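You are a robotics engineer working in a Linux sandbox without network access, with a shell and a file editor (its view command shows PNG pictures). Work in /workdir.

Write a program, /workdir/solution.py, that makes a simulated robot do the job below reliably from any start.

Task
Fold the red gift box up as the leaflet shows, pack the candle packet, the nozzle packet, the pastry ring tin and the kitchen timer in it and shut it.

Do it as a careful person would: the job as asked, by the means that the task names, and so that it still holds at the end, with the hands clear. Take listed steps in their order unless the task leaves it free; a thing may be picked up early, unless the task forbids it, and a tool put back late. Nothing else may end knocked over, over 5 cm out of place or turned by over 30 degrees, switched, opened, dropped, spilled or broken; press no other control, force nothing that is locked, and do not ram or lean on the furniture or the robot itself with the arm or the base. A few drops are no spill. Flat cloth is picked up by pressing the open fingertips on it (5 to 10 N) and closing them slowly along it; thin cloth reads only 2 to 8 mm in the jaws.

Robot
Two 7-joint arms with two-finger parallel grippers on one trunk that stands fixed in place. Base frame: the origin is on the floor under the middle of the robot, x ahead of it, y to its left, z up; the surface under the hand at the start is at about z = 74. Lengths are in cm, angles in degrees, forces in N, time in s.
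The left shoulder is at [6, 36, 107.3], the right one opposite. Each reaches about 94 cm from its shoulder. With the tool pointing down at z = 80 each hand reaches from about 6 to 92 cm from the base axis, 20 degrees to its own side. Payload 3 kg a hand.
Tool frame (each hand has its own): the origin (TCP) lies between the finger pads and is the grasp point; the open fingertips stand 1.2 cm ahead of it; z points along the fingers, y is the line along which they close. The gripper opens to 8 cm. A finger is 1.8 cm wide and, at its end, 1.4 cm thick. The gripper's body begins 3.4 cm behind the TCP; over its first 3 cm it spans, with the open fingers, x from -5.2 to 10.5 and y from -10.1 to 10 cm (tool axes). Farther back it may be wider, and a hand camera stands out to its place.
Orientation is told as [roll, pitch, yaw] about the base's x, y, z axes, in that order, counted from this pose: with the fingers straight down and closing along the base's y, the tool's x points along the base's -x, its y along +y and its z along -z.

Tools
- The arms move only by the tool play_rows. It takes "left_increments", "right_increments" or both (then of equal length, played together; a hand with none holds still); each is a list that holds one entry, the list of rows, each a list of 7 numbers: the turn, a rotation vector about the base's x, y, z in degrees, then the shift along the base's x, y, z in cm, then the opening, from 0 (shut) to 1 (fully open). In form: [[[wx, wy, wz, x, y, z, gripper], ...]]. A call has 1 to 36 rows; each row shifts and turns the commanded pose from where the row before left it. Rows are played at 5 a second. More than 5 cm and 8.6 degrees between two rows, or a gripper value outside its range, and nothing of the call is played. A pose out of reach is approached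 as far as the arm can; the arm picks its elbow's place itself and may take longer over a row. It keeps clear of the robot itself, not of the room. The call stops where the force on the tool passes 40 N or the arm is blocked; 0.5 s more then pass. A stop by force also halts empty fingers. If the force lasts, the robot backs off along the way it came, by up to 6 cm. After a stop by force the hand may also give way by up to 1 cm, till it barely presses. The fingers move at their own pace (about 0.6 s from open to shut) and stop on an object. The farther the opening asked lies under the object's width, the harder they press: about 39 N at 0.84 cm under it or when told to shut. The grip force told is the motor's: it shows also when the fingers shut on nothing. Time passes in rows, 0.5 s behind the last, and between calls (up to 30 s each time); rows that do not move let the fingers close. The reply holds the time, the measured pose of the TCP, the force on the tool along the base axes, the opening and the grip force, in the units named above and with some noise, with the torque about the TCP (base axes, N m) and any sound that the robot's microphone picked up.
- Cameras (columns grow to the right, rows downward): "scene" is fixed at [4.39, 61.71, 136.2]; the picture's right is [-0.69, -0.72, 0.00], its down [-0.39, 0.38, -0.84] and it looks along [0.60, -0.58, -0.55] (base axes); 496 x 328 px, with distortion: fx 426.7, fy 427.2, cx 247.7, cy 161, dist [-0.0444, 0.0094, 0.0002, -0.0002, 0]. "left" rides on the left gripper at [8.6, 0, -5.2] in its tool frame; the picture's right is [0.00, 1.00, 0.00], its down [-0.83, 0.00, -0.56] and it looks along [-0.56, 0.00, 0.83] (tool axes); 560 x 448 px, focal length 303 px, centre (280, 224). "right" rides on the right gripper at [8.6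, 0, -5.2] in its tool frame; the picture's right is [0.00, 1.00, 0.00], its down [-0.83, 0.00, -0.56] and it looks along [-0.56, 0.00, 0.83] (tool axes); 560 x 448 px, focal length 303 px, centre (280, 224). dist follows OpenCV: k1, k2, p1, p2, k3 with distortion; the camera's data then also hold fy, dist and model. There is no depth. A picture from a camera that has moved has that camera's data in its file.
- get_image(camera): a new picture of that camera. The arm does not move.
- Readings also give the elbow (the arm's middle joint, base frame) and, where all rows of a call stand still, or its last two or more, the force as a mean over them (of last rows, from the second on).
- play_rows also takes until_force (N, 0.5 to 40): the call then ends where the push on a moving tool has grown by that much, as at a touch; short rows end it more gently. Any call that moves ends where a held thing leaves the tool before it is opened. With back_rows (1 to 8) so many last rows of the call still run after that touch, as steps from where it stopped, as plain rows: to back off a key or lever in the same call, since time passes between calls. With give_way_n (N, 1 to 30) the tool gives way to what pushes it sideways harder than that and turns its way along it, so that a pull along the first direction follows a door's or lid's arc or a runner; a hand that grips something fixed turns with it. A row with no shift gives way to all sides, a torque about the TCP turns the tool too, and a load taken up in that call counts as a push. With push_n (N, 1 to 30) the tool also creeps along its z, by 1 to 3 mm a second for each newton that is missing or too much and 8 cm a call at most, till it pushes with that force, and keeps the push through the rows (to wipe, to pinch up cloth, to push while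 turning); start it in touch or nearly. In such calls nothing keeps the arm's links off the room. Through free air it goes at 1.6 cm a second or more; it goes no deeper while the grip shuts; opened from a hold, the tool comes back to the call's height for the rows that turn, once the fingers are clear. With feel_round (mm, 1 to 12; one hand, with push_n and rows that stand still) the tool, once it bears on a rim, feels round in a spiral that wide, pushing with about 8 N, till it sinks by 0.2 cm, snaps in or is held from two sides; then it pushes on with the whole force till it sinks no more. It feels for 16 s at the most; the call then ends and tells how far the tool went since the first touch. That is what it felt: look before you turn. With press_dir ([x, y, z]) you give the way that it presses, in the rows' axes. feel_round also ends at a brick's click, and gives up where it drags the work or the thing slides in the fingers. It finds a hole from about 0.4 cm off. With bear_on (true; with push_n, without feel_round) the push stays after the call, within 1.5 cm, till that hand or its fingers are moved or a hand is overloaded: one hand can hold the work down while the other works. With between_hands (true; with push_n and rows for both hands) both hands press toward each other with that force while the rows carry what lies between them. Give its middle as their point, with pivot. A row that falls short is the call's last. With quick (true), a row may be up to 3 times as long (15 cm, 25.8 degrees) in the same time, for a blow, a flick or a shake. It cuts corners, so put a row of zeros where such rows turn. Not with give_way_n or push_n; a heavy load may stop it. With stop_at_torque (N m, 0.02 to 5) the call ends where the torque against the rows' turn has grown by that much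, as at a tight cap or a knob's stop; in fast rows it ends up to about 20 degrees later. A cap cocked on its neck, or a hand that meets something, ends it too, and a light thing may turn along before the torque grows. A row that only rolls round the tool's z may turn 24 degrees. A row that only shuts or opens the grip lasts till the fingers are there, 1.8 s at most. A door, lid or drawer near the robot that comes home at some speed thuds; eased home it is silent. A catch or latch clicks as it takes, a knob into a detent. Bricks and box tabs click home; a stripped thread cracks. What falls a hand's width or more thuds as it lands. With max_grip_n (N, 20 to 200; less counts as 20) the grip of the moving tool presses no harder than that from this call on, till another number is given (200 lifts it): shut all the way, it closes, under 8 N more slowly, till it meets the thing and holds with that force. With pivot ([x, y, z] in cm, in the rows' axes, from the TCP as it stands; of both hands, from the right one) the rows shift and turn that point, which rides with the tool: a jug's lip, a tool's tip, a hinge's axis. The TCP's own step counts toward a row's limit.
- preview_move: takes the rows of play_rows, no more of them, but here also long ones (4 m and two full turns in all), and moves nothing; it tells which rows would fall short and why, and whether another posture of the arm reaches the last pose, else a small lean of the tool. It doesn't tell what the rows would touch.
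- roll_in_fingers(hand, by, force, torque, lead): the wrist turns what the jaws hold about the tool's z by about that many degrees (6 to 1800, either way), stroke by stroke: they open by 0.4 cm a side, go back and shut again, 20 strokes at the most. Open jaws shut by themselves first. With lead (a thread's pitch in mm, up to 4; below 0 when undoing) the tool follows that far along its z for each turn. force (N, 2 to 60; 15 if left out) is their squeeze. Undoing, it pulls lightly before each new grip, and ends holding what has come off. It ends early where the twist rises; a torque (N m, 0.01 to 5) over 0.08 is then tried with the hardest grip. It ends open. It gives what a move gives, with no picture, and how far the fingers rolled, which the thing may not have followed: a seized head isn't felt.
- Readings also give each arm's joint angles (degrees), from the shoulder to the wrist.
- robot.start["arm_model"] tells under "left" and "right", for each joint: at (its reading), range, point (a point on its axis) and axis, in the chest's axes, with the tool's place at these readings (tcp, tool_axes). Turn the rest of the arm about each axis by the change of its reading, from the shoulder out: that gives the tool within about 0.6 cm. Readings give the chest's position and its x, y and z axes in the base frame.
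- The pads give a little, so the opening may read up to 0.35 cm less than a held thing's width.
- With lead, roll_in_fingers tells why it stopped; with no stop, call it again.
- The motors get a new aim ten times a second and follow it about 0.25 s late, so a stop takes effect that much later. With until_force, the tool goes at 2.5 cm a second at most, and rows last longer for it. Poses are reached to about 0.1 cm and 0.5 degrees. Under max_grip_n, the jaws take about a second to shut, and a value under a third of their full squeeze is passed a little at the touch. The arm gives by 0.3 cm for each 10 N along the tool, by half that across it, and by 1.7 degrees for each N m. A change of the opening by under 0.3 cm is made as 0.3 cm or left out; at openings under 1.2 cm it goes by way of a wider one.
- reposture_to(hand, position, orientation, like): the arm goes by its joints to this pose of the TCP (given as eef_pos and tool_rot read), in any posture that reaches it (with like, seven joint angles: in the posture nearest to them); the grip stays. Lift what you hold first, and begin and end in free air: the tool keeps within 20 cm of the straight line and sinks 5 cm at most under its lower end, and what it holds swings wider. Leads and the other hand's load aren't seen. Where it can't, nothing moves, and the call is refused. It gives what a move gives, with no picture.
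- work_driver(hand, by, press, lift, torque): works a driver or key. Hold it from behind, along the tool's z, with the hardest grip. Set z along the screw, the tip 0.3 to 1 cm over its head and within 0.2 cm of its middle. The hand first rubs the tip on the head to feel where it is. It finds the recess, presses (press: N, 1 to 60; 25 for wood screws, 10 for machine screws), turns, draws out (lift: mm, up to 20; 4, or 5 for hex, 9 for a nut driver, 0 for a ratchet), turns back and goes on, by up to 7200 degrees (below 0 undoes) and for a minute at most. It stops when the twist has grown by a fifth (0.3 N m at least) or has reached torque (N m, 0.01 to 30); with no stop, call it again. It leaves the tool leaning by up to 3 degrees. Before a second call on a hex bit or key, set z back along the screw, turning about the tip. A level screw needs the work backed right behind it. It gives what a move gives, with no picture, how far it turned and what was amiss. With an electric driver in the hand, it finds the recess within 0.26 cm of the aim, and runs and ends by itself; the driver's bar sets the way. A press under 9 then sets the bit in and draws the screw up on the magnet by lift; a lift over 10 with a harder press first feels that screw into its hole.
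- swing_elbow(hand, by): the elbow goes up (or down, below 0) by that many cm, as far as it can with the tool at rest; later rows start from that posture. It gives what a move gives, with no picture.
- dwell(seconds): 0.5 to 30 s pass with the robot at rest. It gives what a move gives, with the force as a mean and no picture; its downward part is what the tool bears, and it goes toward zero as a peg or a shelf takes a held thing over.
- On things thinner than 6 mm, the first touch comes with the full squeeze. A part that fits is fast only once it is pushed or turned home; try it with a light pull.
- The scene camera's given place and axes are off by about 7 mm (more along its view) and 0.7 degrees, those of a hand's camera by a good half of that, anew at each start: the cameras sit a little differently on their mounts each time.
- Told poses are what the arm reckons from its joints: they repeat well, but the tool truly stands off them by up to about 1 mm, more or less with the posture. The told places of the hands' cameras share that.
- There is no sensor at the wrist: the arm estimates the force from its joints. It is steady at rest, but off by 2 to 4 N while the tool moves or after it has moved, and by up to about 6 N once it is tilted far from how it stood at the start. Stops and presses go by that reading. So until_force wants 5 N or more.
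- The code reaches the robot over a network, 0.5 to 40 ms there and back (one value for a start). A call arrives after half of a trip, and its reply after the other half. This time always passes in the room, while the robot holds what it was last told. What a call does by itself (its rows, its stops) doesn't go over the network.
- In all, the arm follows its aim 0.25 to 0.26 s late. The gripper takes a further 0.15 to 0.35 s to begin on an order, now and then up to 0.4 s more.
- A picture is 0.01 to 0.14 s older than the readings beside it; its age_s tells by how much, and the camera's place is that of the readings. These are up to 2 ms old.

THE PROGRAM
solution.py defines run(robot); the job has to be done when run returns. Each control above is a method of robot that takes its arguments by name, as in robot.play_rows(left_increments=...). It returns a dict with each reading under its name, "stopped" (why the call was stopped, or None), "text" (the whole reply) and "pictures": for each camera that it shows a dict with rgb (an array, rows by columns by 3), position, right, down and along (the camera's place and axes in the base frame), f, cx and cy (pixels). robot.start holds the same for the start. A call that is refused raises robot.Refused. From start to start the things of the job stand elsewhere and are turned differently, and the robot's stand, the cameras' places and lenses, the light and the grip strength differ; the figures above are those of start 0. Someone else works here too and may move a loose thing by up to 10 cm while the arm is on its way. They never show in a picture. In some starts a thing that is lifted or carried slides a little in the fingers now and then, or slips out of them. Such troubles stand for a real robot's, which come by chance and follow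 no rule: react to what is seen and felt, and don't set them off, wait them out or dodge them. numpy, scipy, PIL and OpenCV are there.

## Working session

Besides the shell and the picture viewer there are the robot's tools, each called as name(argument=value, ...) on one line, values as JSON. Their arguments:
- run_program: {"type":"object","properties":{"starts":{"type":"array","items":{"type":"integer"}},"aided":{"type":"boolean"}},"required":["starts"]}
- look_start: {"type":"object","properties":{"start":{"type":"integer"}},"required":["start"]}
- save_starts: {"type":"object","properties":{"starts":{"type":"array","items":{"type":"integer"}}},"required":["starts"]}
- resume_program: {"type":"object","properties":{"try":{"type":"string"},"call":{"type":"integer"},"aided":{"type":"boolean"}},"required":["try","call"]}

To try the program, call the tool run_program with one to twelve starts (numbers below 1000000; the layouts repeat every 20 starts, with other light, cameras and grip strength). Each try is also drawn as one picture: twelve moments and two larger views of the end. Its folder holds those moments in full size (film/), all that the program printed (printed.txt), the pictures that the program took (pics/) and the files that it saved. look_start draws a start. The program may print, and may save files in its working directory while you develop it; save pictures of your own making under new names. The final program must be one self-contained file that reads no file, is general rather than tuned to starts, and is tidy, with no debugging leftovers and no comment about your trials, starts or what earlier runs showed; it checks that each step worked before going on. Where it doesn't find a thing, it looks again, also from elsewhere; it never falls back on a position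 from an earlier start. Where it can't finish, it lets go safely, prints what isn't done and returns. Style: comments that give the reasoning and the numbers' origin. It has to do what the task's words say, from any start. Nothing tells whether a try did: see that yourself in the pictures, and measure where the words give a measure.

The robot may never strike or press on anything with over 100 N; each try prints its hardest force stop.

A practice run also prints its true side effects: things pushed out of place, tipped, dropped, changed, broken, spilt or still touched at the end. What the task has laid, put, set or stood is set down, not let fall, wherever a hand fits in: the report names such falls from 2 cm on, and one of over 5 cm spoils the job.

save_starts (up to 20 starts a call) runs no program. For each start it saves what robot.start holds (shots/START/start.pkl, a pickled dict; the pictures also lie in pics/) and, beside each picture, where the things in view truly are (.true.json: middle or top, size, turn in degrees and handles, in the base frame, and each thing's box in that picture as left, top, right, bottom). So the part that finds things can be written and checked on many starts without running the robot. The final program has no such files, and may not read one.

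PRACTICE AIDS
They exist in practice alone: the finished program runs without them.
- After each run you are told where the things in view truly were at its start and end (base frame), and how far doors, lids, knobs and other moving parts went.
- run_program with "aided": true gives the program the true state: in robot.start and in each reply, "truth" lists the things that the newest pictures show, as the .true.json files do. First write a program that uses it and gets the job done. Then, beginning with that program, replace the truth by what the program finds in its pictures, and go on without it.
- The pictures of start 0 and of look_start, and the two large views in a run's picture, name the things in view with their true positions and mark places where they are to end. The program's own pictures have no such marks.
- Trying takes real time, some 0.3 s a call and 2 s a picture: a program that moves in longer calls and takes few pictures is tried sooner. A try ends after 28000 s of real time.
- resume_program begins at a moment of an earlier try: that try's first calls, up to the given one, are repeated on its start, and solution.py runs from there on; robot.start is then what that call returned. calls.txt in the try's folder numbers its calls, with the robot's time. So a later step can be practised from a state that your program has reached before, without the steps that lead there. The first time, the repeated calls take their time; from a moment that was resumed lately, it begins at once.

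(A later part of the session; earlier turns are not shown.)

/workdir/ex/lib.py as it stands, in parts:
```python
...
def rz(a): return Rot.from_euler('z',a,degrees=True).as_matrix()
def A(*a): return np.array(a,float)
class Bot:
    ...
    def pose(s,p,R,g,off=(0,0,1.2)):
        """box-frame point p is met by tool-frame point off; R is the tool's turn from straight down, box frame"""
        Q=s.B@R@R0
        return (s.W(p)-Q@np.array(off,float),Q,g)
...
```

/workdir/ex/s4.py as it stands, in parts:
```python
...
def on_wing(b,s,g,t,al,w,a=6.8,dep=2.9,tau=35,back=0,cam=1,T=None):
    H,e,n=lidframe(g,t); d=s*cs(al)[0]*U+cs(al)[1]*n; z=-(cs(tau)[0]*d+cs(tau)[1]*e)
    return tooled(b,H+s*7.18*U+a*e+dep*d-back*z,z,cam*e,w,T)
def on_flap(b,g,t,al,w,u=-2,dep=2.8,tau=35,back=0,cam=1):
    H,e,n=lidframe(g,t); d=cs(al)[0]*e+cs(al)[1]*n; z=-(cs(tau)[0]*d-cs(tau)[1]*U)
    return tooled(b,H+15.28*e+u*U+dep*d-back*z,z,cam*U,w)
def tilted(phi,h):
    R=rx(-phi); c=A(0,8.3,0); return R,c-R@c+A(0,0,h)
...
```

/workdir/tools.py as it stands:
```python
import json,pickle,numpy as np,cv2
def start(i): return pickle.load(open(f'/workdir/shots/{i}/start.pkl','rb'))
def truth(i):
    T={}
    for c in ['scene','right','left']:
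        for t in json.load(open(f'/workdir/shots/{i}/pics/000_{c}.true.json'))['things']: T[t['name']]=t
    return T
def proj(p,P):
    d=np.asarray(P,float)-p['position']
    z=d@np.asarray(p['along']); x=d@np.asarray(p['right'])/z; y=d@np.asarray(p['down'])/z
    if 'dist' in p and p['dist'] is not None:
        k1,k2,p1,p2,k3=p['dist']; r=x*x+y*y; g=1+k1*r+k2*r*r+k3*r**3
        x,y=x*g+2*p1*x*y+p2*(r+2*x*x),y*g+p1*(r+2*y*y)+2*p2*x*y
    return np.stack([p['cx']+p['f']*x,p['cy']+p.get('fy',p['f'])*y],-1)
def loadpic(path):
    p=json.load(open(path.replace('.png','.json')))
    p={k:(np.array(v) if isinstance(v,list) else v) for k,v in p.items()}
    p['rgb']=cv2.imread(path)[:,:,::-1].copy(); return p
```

```bash
cd /workdir && cat > ex/kin.py <<'E'
class Arm:
    def __init__(s,m,chest):
        s.at=np.array(m['at']); s.lo,s.hi=np.array(m['range']).T
        s.P=np.array(m['point'])+chest; s.a=np.array(m['axis']); s.a/=np.linalg.norm(s.a,axis=1)[:,None]
        s.t=np.array(m['tcp'])+chest; s.R=Rot.from_matrix(np.array(m['tool_axes']).T).as_matrix()
        s.K=np.array([np.cross(np.eye(3),a) for a in s.a])
    def fk(s,q):
        n=len(q); R=np.tile(np.eye(3),(n,1,1)); t=np.zeros((n,3)); P=np.empty((n,7,3)); X=np.empty((n,7,3)); d=np.radians(q-s.at)
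        for i in range(7):
            P[:,i]=R@s.P[i]+t; X[:,i]=R@s.a[i]
            R=R@(np.eye(3)+np.sin(d[:,i,None,None])*s.K[i]+(1-np.cos(d[:,i,None,None]))*(s.K[i]@s.K[i])); t=P[:,i]-R@s.P[i]
        return R@s.t+t,R@s.R,P,X
    def ik(s,q,p,R,n=4):
        for k in range(n):
            a,Q,P,X=s.fk(q); e=np.c_[(p-a)/30,Rot.from_matrix(R@Q.transpose(0,2,1)).as_rotvec()]; err=np.linalg.norm(e,axis=1)
            if err.max()<1e-3: break
            J=np.concatenate([np.cross(X,a[:,None]-P)/30,X],2); e*=np.minimum(1,.4/(err+1e-9))[:,None]
            step=J@np.linalg.solve(J.transpose(0,2,1)@J+1e-3*np.eye(6),e[...,None])
            q=np.clip(q+np.degrees(step[...,0]),s.lo,s.hi)
        return q,err
    def margin(s,q): return np.minimum(q-s.lo,s.hi-q).min(1)
    def postures(s,pose,n=150):
        q,err=s.ik(np.random.default_rng(0).uniform(s.lo+20,s.hi-20,(n,7)),*pose[:2],40); return q[err<5e-3]
    def follow(s,q,poses):
        m=s.margin(q); Q=[]
        for p in poses:
            q,err=s.ik(q,*p[:2],5); m=np.minimum(m,np.where(err<.01,s.margin(q),-err*30)); Q.append(q)
        return np.array(Q),m
E
cat > ex/t1.py <<'E'
import tools,sys
for f in ('lib','arms','kin','s2','s4'): exec(open(f'/workdir/ex/{f}.py').read())
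st=tools.start(9); arm={h:Arm(st['arm_model'][h],A(0,0,107.3)) for h in ('left','right')}
class B(Bot):
    def __init__(s,c,yaw): s.c=A(*c,74); s.B=rz(yaw)
def rate(h,poses,tag):
    a=arm[h]; q=a.postures(poses[0])
    if not len(q): print(tag,'unreachable'); return
    Q,m=a.follow(q,poses); el=np.array([a.fk(x)[2][:,3] for x in Q]); ok=el[:,:,2].min(0)>88
    m=np.where(ok,m,-99); i=m.argmax(); print(tag,'n',(m>8).sum(),'best %.0f'%m[i],Q[0,i].round(),'->',Q[-1,i].round(),'elbow',el[0,i].round())
if __name__=='__main__':
  b=B((53,-23),0)
  for cam in (1,-1):
    for tau in (20,40,55):
        W=lambda *a,**k:on_wing(b,-1,*a,cam=cam,tau=tau,**k)
        P=[W(g,np.interp(g,[-4,25,90],[-2,12,17]),0,0,T=tilted(14*k,5*k)) for g in np.linspace(-4,91,12) for k in [np.interp(g,[-4,46],[1,0])]]+[W(g,2,0,0) for g in (85,70,54)]+[W(54,2,al,0) for al in range(0,101,10)]
        rate('right',P,f'near cam {cam} tau {tau}')
        rate('right',[on_wing(b,1,54,2,al,0,cam=cam,tau=tau,a=9) for al in range(0,101,10)],f'far  cam {cam} tau {tau}')
        rate('right',[on_flap(b,54,2,al,0,cam=cam,tau=tau) for al in range(0,101,10)],f'flap cam {cam} tau {tau}')
E
PYTHONPATH=. python ex/t1.py | sort
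```

```text
Traceback (most recent call last):
  File "/workdir/ex/t1.py", line 1, in <module>
    import tools,sys
  File "/workdir/tools.py", line 1, in <module>
    import json,pickle,numpy as np,cv2
ModuleNotFoundError: No module named 'cv2'
```

```bash
cd /workdir && echo $PYTHONPATH; PYTHONPATH=$PYTHONPATH:. python ex/t1.py | sort
```

```text
far  cam -1 tau 20 unreachable
far  cam -1 tau 40 n 0 best -7 [ 140.  -77. -120.   60.  -27.  118. -181.] -> [ 107.  -65.  -98.  128.  -90.   77. -209.] elbow [ 35. -51. 110.]
far  cam -1 tau 55 n 0 best -11 [ 123.  -79. -107.   81.  -36.  101. -172.] -> [ 100.  -82.  -93.  127.  -90.   80. -209.] elbow [ 30. -58. 111.]
far  cam 1 tau 20 unreachable
far  cam 1 tau 40 n 74 best 39 [ -9.  60.   1.  61.  15. 115. -26.] -> [ -0.  15.   1. 133. -35.  28. -67.] elbow [ 37. -41. 116.]
far  cam 1 tau 55 n 80 best 43 [-41.  55.  42.  83.  -7.  92. -10.] -> [-62.  31.  59. 131. -48.  36. -66.] elbow [ 32. -51. 120.]
flap cam -1 tau 20 n 55 best 23 [-116.   74.   85.  147.  -60.   42.   21.] -> [-55.  20.  71. 147. -94.  83.  70.] elbow [ -0. -67. 115.]
flap cam -1 tau 40 n 21 best 19 [-87. -12.  69. 153. 101.  48. -89.] -> [ -83.  -80.  117.  139.  138.   -8. -107.] elbow [ 13. -32. 139.]
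flap cam -1 tau 55 n 6 best 11 [-116.   72.   73.  145. -145.    7.   94.] -> [ -85.   24.   87.  163. -142.   78.   81.] elbow [ -0. -67. 115.]
flap cam 1 tau 20 n 20 best 23 [-116.   74.   85.  147.  -59.   41. -159.] -> [ -53.   19.   69.  147.  -93.   82. -110.] elbow [ -0. -67. 115.]
flap cam 1 tau 40 n 15 best 19 [  91.   14. -109.  153.  101.   49.   92.] -> [ 98.  80. -63. 140. 136.  -8.  76.] elbow [ 14. -31. 139.]
flap cam 1 tau 55 n 9 best 11 [  65.  -70. -106.  145. -149.    6.  -81.] -> [  97.  -17.  -93.  162. -140.   74.  -95.] elbow [  0. -67. 116.]
near cam -1 tau 20 n 0 best -15 [  98.   99.  -32.  166. -125.   94.  -11.] -> [  63.   59.  -61.  108. -161.  -33.  -87.] elbow [ 6. -6. 95.]
near cam -1 tau 40 n 0 best -1 [ 49.  74. -60. 164. 158. 143. -57.] -> [ 94.  49. -80. 146.  49.  49.  70.] elbow [ 32. -17. 112.]
near cam -1 tau 55 n 3 best 9 [ 18.  41. -54. 150.  99. 115. -87.] -> [ 86.  28. -79. 149.  45.  41.  67.] elbow [ 31. -35. 128.]
near cam 1 tau 20 n 0 best -35 [-105.  -80.  138.  169. -146.  115. -209.] -> [-141.  -44.  149.  101. -164.  -33. -209.] elbow [ 20.  -6. 107.]
near cam 1 tau 40 n 0 best -0 [  67.  -87. -136.  136. -141.  -28.  -82.] -> [ 98. -99. -88. 142. -95. 116. -23.] elbow [ -1. -68. 103.]
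near cam 1 tau 55 n 0 best -6 [  84.  -37. -130.  151.   68.   59.   98.] -> [ 164.  -29. -159.  117.  164.  -33.  114.] elbow [ 10. -60. 129.]
```

```bash
cd /workdir && cat > ex/t2.py <<'E'
exec(open('/workdir/ex/t1.py').read().split("if __name__")[0])
def rate(h,poses,tag):
    a=arm[h]; q=a.postures(poses[0],300)
    if not len(q): return '%s: --'%tag
    Q,m=a.follow(q,poses); el=np.array([a.fk(x)[2][:,3] for x in Q]); ok=(el[:,:,2].min(0)>95)&(Q[:,:,5].min(0)>5)&(el[:,:,1].max(0)<-28)
    m=np.where(ok,m,-99); i=m.argmax(); g=m>10
    return '%s: %3.0f y %4.0f..%4.0f'%(tag,m[i],*( (el[0,g,1].min(),el[0,g,1].max()) if g.any() else (0,0)))
for c,yaw in (((53,-23),0),((46,-25),0),((50,-12),0),((50,-25),25),((50,-23),-30),((50,-23),-60)):
  b=B(c,yaw); print(c,yaw)
  for cam in (1,-1):
    for tau in (0,20,40,55):
        out=[]
        for s in (1,-1):
            W=lambda *a,**k:on_wing(b,s,*a,cam=cam,tau=tau,**k)
            P=[W(g,np.interp(g,[-4,25,90],[-2,12,17]),0,0,T=tilted(48*k,8*k)) for g in np.linspace(-4,91,12) for k in [np.interp(g,[-4,46],[1,0])]]+[W(g,2,0,0) for g in (85,70,54)]
            Tw=[W(54,2,al,0) for al in range(0,101,10)]
            out+=[rate('right',P+Tw,'handle%+d'%s),rate('right',Tw,'twist%+d'%s)]
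        out+=[rate('right',[on_flap(b,54-al/6,2,al,0,cam=cam if tau else cam,tau=tau) for al in range(0,101,10)],'flap')]
        if tau or 1: print('  cam %2d tau %2d | '%(cam,tau)+' | '.join(out))
E
time python ex/t2.py
```

```text
(53, -23) 0
  cam  1 tau  0 | handle+1: -- | twist+1: -- | handle-1: -- | twist-1: -28 y    0..   0 | flap:  33 y  -69.. -60
  cam  1 tau 20 | handle+1: -- | twist+1: -- | handle-1: -86 y    0..   0 | twist-1: -37 y    0..   0 | flap:  24 y  -68.. -58
  cam  1 tau 40 | handle+1:  38 y  -52.. -40 | twist+1:  38 y  -52.. -37 | handle-1:  -1 y    0..   0 | twist-1:   2 y    0..   0 | flap:  17 y  -67.. -66
  cam  1 tau 55 | handle+1:  43 y  -58.. -42 | twist+1:  43 y  -58.. -33 | handle-1:   3 y    0..   0 | twist-1:  12 y  -67.. -67 | flap:   6 y    0..   0
  cam -1 tau  0 | handle+1: -- | twist+1: -- | handle-1: -- | twist-1: -44 y    0..   0 | flap:  32 y  -68.. -36
  cam -1 tau 20 | handle+1: -- | twist+1: -- | handle-1: -82 y    0..   0 | twist-1: -37 y    0..   0 | flap:  24 y  -68.. -39
  cam -1 tau 40 | handle+1:  -6 y    0..   0 | twist+1:  -6 y    0..   0 | handle-1: -20 y    0..   0 | twist-1: -20 y    0..   0 | flap:  17 y  -67.. -66
  cam -1 tau 55 | handle+1: -10 y    0..   0 | twist+1: -10 y    0..   0 | handle-1: -17 y    0..   0 | twist-1: -16 y    0..   0 | flap:   4 y    0..   0
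(46, -25) 0
  cam  1 tau  0 | handle+1:  -0 y    0..   0 | twist+1: -- | handle-1: -- | twist-1: -25 y    0..   0 | flap:  21 y  -67.. -55
  cam  1 tau 20 | handle+1:  33 y  -53.. -38 | twist+1:  33 y  -52.. -36 | handle-1: -- | twist-1: -26 y    0..   0 | flap:  12 y  -65.. -61
  cam  1 tau 40 | handle+1:  33 y  -60.. -40 | twist+1:  33 y  -59.. -33 | handle-1: -99 y    0..   0 | twist-1:  -8 y    0..   0 | flap:   4 y    0..   0
  cam  1 tau 55 | handle+1:  33 y  -64.. -40 | twist+1:  33 y  -64.. -31 | handle-1: -99 y    0..   0 | twist-1:  -1 y    0..   0 | flap:  -6 y    0..   0
  cam -1 tau  0 | handle+1:  -7 y    0..   0 | twist+1: -- | handle-1: -- | twist-1: -39 y    0..   0 | flap:  21 y  -67.. -38
  cam -1 tau 20 | handle+1:   2 y    0..   0 | twist+1:   2 y    0..   0 | handle-1: -- | twist-1: -29 y    0..   0 | flap:  13 y  -65.. -62
  cam -1 tau 40 | handle+1:  -5 y    0..   0 | twist+1:  -5 y    0..   0 | handle-1: -99 y    0..   0 | twist-1: -20 y    0..   0 | flap:   5 y    0..   0
  cam -1 tau 55 | handle+1: -10 y    0..   0 | twist+1: -10 y    0..   0 | handle-1: -99 y    0..   0 | twist-1: -16 y    0..   0 | flap:  -6 y    0..   0
(50, -12) 0
  cam  1 tau  0 | handle+1: -- | twist+1: -- | handle-1: -99 y    0..   0 | twist-1:   1 y    0..   0 | flap:  27 y  -69.. -51
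  cam  1 tau 20 | handle+1:  -2 y    0..   0 | twist+1:  23 y  -40.. -36 | handle-1: -- | twist-1: -42 y    0..   0 | flap:  18 y  -68.. -57
  cam  1 tau 40 | handle+1:  42 y  -53.. -40 | twist+1:  42 y  -53.. -33 | handle-1:  -7 y    0..   0 | twist-1: -82 y    0..   0 | flap:  15 y  -68.. -64
  cam  1 tau 55 | handle+1:  41 y  -58.. -40 | twist+1:  41 y  -58.. -31 | handle-1:   3 y    0..   0 | twist-1:   7 y    0..   0 | flap:   7 y    0..   0
  cam -1 tau  0 | handle+1: -- | twist+1: -- | handle-1: -99 y    0..   0 | twist-1:   1 y    0..   0 | flap:  26 y  -69.. -35
  cam -1 tau 20 | handle+1:  -2 y    0..   0 | twist+1:   7 y    0..   0 | handle-1: -- | twist-1: -42 y    0..   0 | flap:  18 y  -68.. -57
  cam -1 tau 40 | handle+1:   1 y    0..   0 | twist+1:   1 y    0..   0 | handle-1: -16 y    0..   0 | twist-1: -99 y    0..   0 | flap:  14 y  -68.. -64
  cam -1 tau 55 | handle+1:  -3 y    0..   0 | twist+1:  -3 y    0..   0 | handle-1: -25 y    0..   0 | twist-1: -25 y    0..   0 | flap:   7 y    0..   0
(50, -25) 25
  cam  1 tau  0 | handle+1: -- | twist+1: -- | handle-1: -22 y    0..   0 | twist-1: -22 y    0..   0 | flap:  23 y  -67.. -62
  cam  1 tau 20 | handle+1: -- | twist+1: -- | handle-1: -68 y    0..   0 | twist-1:  -4 y    0..   0 | flap:  22 y  -69.. -65
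  cam  1 tau 40 | handle+1: -- | twist+1: -- | handle-1:   2 y    0..   0 | twist-1:  14 y  -67.. -66 | flap:   5 y    0..   0
  cam  1 tau 55 | handle+1:  41 y  -47.. -39 | twist+1:  41 y  -49.. -32 | handle-1:   7 y    0..   0 | twist-1:  19 y  -68.. -67 | flap:  -2 y    0..   0
  cam -1 tau  0 | handle+1: -- | twist+1: -- | handle-1: -41 y    0..   0 | twist-1: -41 y    0..   0 | flap:  37 y  -67.. -38
  cam -1 tau 20 | handle+1: -- | twist+1: -- | handle-1: -55 y    0..   0 | twist-1:  -5 y    0..   0 | flap:  32 y  -68.. -64
  cam -1 tau 40 | handle+1: -- | twist+1: -- | handle-1:  -5 y    0..   0 | twist-1:  -4 y    0..   0 | flap:   5 y    0..   0
  cam -1 tau 55 | handle+1: -23 y    0..   0 | twist+1: -23 y    0..   0 | handle-1:   7 y    0..   0 | twist-1:  19 y  -68.. -37 | flap:  -1 y    0..   0
(50, -23) -30
  cam  1 tau  0 | handle+1:  33 y  -60.. -41 | twist+1:  36 y  -58.. -42 | handle-1: -99 y    0..   0 | twist-1:   7 y    0..   0 | flap:   6 y    0..   0
  cam  1 tau 20 | handle+1:  38 y  -64.. -39 | twist+1:  38 y  -64.. -38 | handle-1: -99 y    0..   0 | twist-1: -99 y    0..   0 | flap: -99 y    0..   0
  cam  1 tau 40 | handle+1:  32 y  -67.. -38 | twist+1:  32 y  -67.. -34 | handle-1: -- | twist-1: -99 y    0..   0 | flap:  -2 y    0..   0
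  cam  1 tau 55 | handle+1:  28 y  -68.. -38 | twist+1:  28 y  -68.. -31 | handle-1: -99 y    0..   0 | twist-1: -- | flap: --
  cam -1 tau  0 | handle+1:  22 y  -59.. -51 | twist+1:  22 y  -58.. -53 | handle-1: -99 y    0..   0 | twist-1:   6 y    0..   0 | flap:   6 y    0..   0
  cam -1 tau 20 | handle+1:  23 y  -64.. -54 | twist+1:  23 y  -64.. -55 | handle-1: -99 y    0..   0 | twist-1: -99 y    0..   0 | flap: -99 y    0..   0
  cam -1 tau 40 | handle+1:  19 y  -67.. -60 | twist+1:  19 y  -67.. -61 | handle-1: -- | twist-1: -99 y    0..   0 | flap: -29 y    0..   0
  cam -1 tau 55 | handle+1:  14 y  -68.. -65 | twist+1:  14 y  -68.. -65 | handle-1: -99 y    0..   0 | twist-1: -- | flap: --
(50, -23) -60
  cam  1 tau  0 | handle+1:  48 y  -68.. -41 | twist+1:  48 y  -68.. -43 | handle-1:  17 y  -38.. -37 | twist-1:  34 y  -32.. -28 | flap: -99 y    0..   0
  cam  1 tau 20 | handle+1:  36 y  -69.. -39 | twist+1:  36 y  -69.. -37 | handle-1:  16 y  -45.. -31 | twist-1:  20 y  -38.. -29 | flap: --
  cam  1 tau 40 | handle+1:  24 y  -68.. -31 | twist+1:  24 y  -68.. -32 | handle-1:   3 y    0..   0 | twist-1:   7 y    0..   0 | flap: -99 y    0..   0
  cam  1 tau 55 | handle+1:  17 y  -67.. -28 | twist+1:  18 y  -67.. -32 | handle-1: -99 y    0..   0 | twist-1:   3 y    0..   0 | flap: -99 y    0..   0
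  cam -1 tau  0 | handle+1:  36 y  -68.. -46 | twist+1:  35 y  -68.. -54 | handle-1:   0 y    0..   0 | twist-1:   8 y    0..   0 | flap: -99 y    0..   0
  cam -1 tau 20 | handle+1:  36 y  -69.. -43 | twist+1:  36 y  -69.. -51 | handle-1:   3 y    0..   0 | twist-1:  20 y  -35.. -28 | flap: --
  cam -1 tau 40 | handle+1:  24 y  -68.. -36 | twist+1:  25 y  -68.. -51 | handle-1:   2 y    0..   0 | twist-1:   7 y    0..   0 | flap: -99 y    0..   0
  cam -1 tau 55 | handle+1:  17 y  -67.. -57 | twist+1:  18 y  -67.. -57 | handle-1: -99 y    0..   0 | twist-1:   3 y    0..   0 | flap: -99 y    0..   0
real	0m20.121s
user	0m20.167s
sys	0m0.048s
```

```bash
cd /workdir; ls; cat mk.sh; cat ex/lib.py
```

```text
ex
fake.py
lay.py
mk.sh
mont.py
pics
runs
scan.py
shots
solution.py
start0
t.py
tools.py
v
cat ex/lib.py ex/arms.py "$@" > solution.py
import time
import numpy as np, cv2
from scipy.spatial.transform import Rotation as Rot, Slerp
R0=np.diag([-1.,1,-1])
def rx(a): return Rot.from_euler('x',a,degrees=True).as_matrix()
def ry(a): return Rot.from_euler('y',a,degrees=True).as_matrix()
def rz(a): return Rot.from_euler('z',a,degrees=True).as_matrix()
def A(*a): return np.array(a,float)
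class Bot:
    def __init__(s,robot):
        s.r=robot; s.last=robot.start; s.cmd={}; s.T={}; s.n=0
        for h in ('left','right'):
            p,R=s.meas(h); s.cmd[h]=(p,R,min(1,s.last[h+'_grip_width']/8))
        s.note(robot.start)
    def note(s,o):
        t=o.get('truth')
        if t:
            if isinstance(t,dict): t=t.get('things',t)
            for x in t: s.T[x['name'].replace('red gift box ','')]=dict(x,n=s.n)
    def meas(s,h):
        o=s.last
        return np.array(o[h+'_eef_pos'],float), Rot.from_euler('xyz',o[h+'_tool_rot'],degrees=True).as_matrix()@R0
    def F(s,h): return np.array(s.last[h+'_ft_force'])
    def frame(s):
        b=s.T['red gift box']; s.c=A(b['centre'][0],b['centre'][1],74.0); s.B=rz(b['yaw']-180)
    def W(s,p): return s.c+s.B@np.array(p,float)
    def L(s,p): return s.B.T@(np.array(p,float)-s.c)
    def rows(s,h,poses):
        p,R,g=s.cmd[h]; out=[]
        for q,Q,g in poses:
            out.append([*Rot.from_matrix(Q@R.T).as_rotvec(degrees=True),*(q-p),float(np.clip(g,0,1))]); p,R=q,Q
        return [[float(x) for x in r] for r in out]
    def play(s,poses,**kw):
        n=max(len(v) for v in poses.values())
        poses={h:list(v)+[v[-1]]*(n-len(v)) for h,v in poses.items()}
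        for i in range(0,n,36):
            a={h+'_increments':[s.rows(h,v[i:i+36])] for h,v in poses.items()}
            o=s.r.play_rows(**a,**kw); s.n+=1; s.last=o; s.note(o)
            cl=clearance(o)
            if cl[0]<2.5: print('  CLEAR',s.n,cl)
            for h,v in poses.items():
                s.cmd[h]=v[i:i+36][-1]
                err=np.linalg.norm(s.meas(h)[0]-s.cmd[h][0])
                extra=[l for l in o['text'].split('\n') if not l.startswith(('left_','right_','clock','chest','left joints','right joints')) and 'as much as' not in l and 'stops so far' not in l]
                if any(extra) and h==list(poses)[0]: print('  NOTE',s.n,h,round(err,2),' | '.join(extra)[:200])
                if o['stopped'] or 'push_n' in kw or err>1.6: s.cmd[h]=(*s.meas(h),s.cmd[h][2])
            if o['stopped']:
                if 'until_force' not in kw and ABORT: s.st('STOP'); s.angles(); raise SystemExit
                break
        return o
    def line(s,a,b,step=4.,turn=8.):
        ang=np.degrees(Rot.from_matrix(b[1]@a[1].T).magnitude())
        n=int(max(1,np.ceil(np.linalg.norm(b[0]-a[0])/step),np.ceil(ang/turn)))
        sl=Slerp([0,1],Rot.from_matrix([a[1],b[1]]))
        return [(a[0]+(b[0]-a[0])*k/n,sl(k/n).as_matrix(),a[2]+(b[2]-a[2])*k/n) for k in range(1,n+1)]
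    def via(s,h,pts,step=4.,turn=8.):
        out=[]; a=s.cmd[h]
        for b in pts: out+=s.line(a,b,step,turn); a=b
        return out
    def sync(s,h): s.cmd[h]=(*s.meas(h),s.cmd[h][2])
    def go(s,left=None,right=None,step=4.,turn=8.,**kw):
        P={h:s.via(h,v if isinstance(v,list) else [v],step,turn) for h,v in (('left',left),('right',right)) if v is not None}
        return s.play(P,**kw)
    def pose(s,p,R,g,off=(0,0,1.2)):
        """box-frame point p is met by tool-frame point off; R is the tool's turn from straight down, box frame"""
        Q=s.B@R@R0
        return (s.W(p)-Q@np.array(off,float),Q,g)
    def tip(s,h,off=(0,0,1.2)):
        p,R=s.meas(h); return s.L(p+R@np.array(off,float))
    def look(s,c):
        o=s.r.get_image(camera=c); s.n+=1; s.note(o); return o['pictures'][c]
    def angles(s,tag=''):
        b=s.T['red gift box']
        print(tag,'#%d'%s.n,'| box',np.round(s.L(b['centre']),1),b['yaw'],b['tilt'],' '.join(''.join(w[0] for w in k.split()).upper()+('w' if 'wing' in k else '')+'=%g'%v['now'] for k,v in s.T.items() if 'now' in v and v['n']==s.n and abs(v['now'])>0.4))
    def st(s,tag=''):
        print(tag,'t',s.last['clock'],*[f"{h[0]} {np.round(s.tip(h),2)} F {np.round(s.B.T@s.F(h),1)} w {s.last[h+'_grip_width']}" for h in ('left','right')])
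ABORT=True
np.set_printoptions(precision=2,suppress=True,linewidth=200)
def survey(b):
    b.go(left=b.pose((-6,14,28),rz(0),1),right=b.pose((-6,-16,28),rz(0),1))
    b.look('left'); b.look('right'); print(len([k for k,v in b.T.items() if v['n']==b.n and 'now' in v]),'hinges')
def hold(b,h,p,R,g,N=24):
    b.go(**{h:b.pose((p[0],p[1],1.4),R,g)},step=3); b.sync(h)
    b.go(**{h:b.pose((p[0],p[1],-.5),R,g)},step=.3,until_force=6); b.sync(h)
    b.play({h:[b.cmd[h]]*6},push_n=N,bear_on=True,press_dir=[0,0,-1])

def cs(a): return A(np.cos(np.radians(a)),np.sin(np.radians(a)))
RL,RR=rz(-90),rz(90)
def release(b,h,z=9):
    t=b.tip(h); p,R,g=b.cmd[h]
    b.go(**{h:[(p+A(0,0,2),R,g)]},step=2.5); b.sync(h); p,R,g=b.cmd[h]; t=b.tip(h)
    b.go(**{h:(p+A(0,0,z-t[2]),R,g)},step=2.5)
def dwell(b,t):
    o=b.r.dwell(seconds=t); b.n+=1; b.last=o; b.note(o)
def yawof(R): return np.degrees(np.arctan2(R[1,1],R[0,1]))
def grab(b,h):
    p,R=b.meas(h); b.anchor=(h,b.L(p),yawof(R)-yawof(b.B))
def track(b):
    h,q,a=b.anchor; p,R=b.meas(h)
    b.B=rz(yawof(R)-a-90); c=p-b.B@q; b.c=A(c[0],c[1],74.)

def drag(b,h,c,yaw):
    hh,q,a=b.anchor; p,R,g=b.cmd[h]
    D=rz(yaw)@b.B.T; goal=A(c[0],c[1],74)+rz(yaw)@q; goal[2]=p[2]
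    b.go(**{h:(goal,D@R,g)},step=1,turn=3,push_n=18)
    b.play({h:[b.cmd[h]]*5},push_n=20,bear_on=True); track(b); b.angles('dragged')
```

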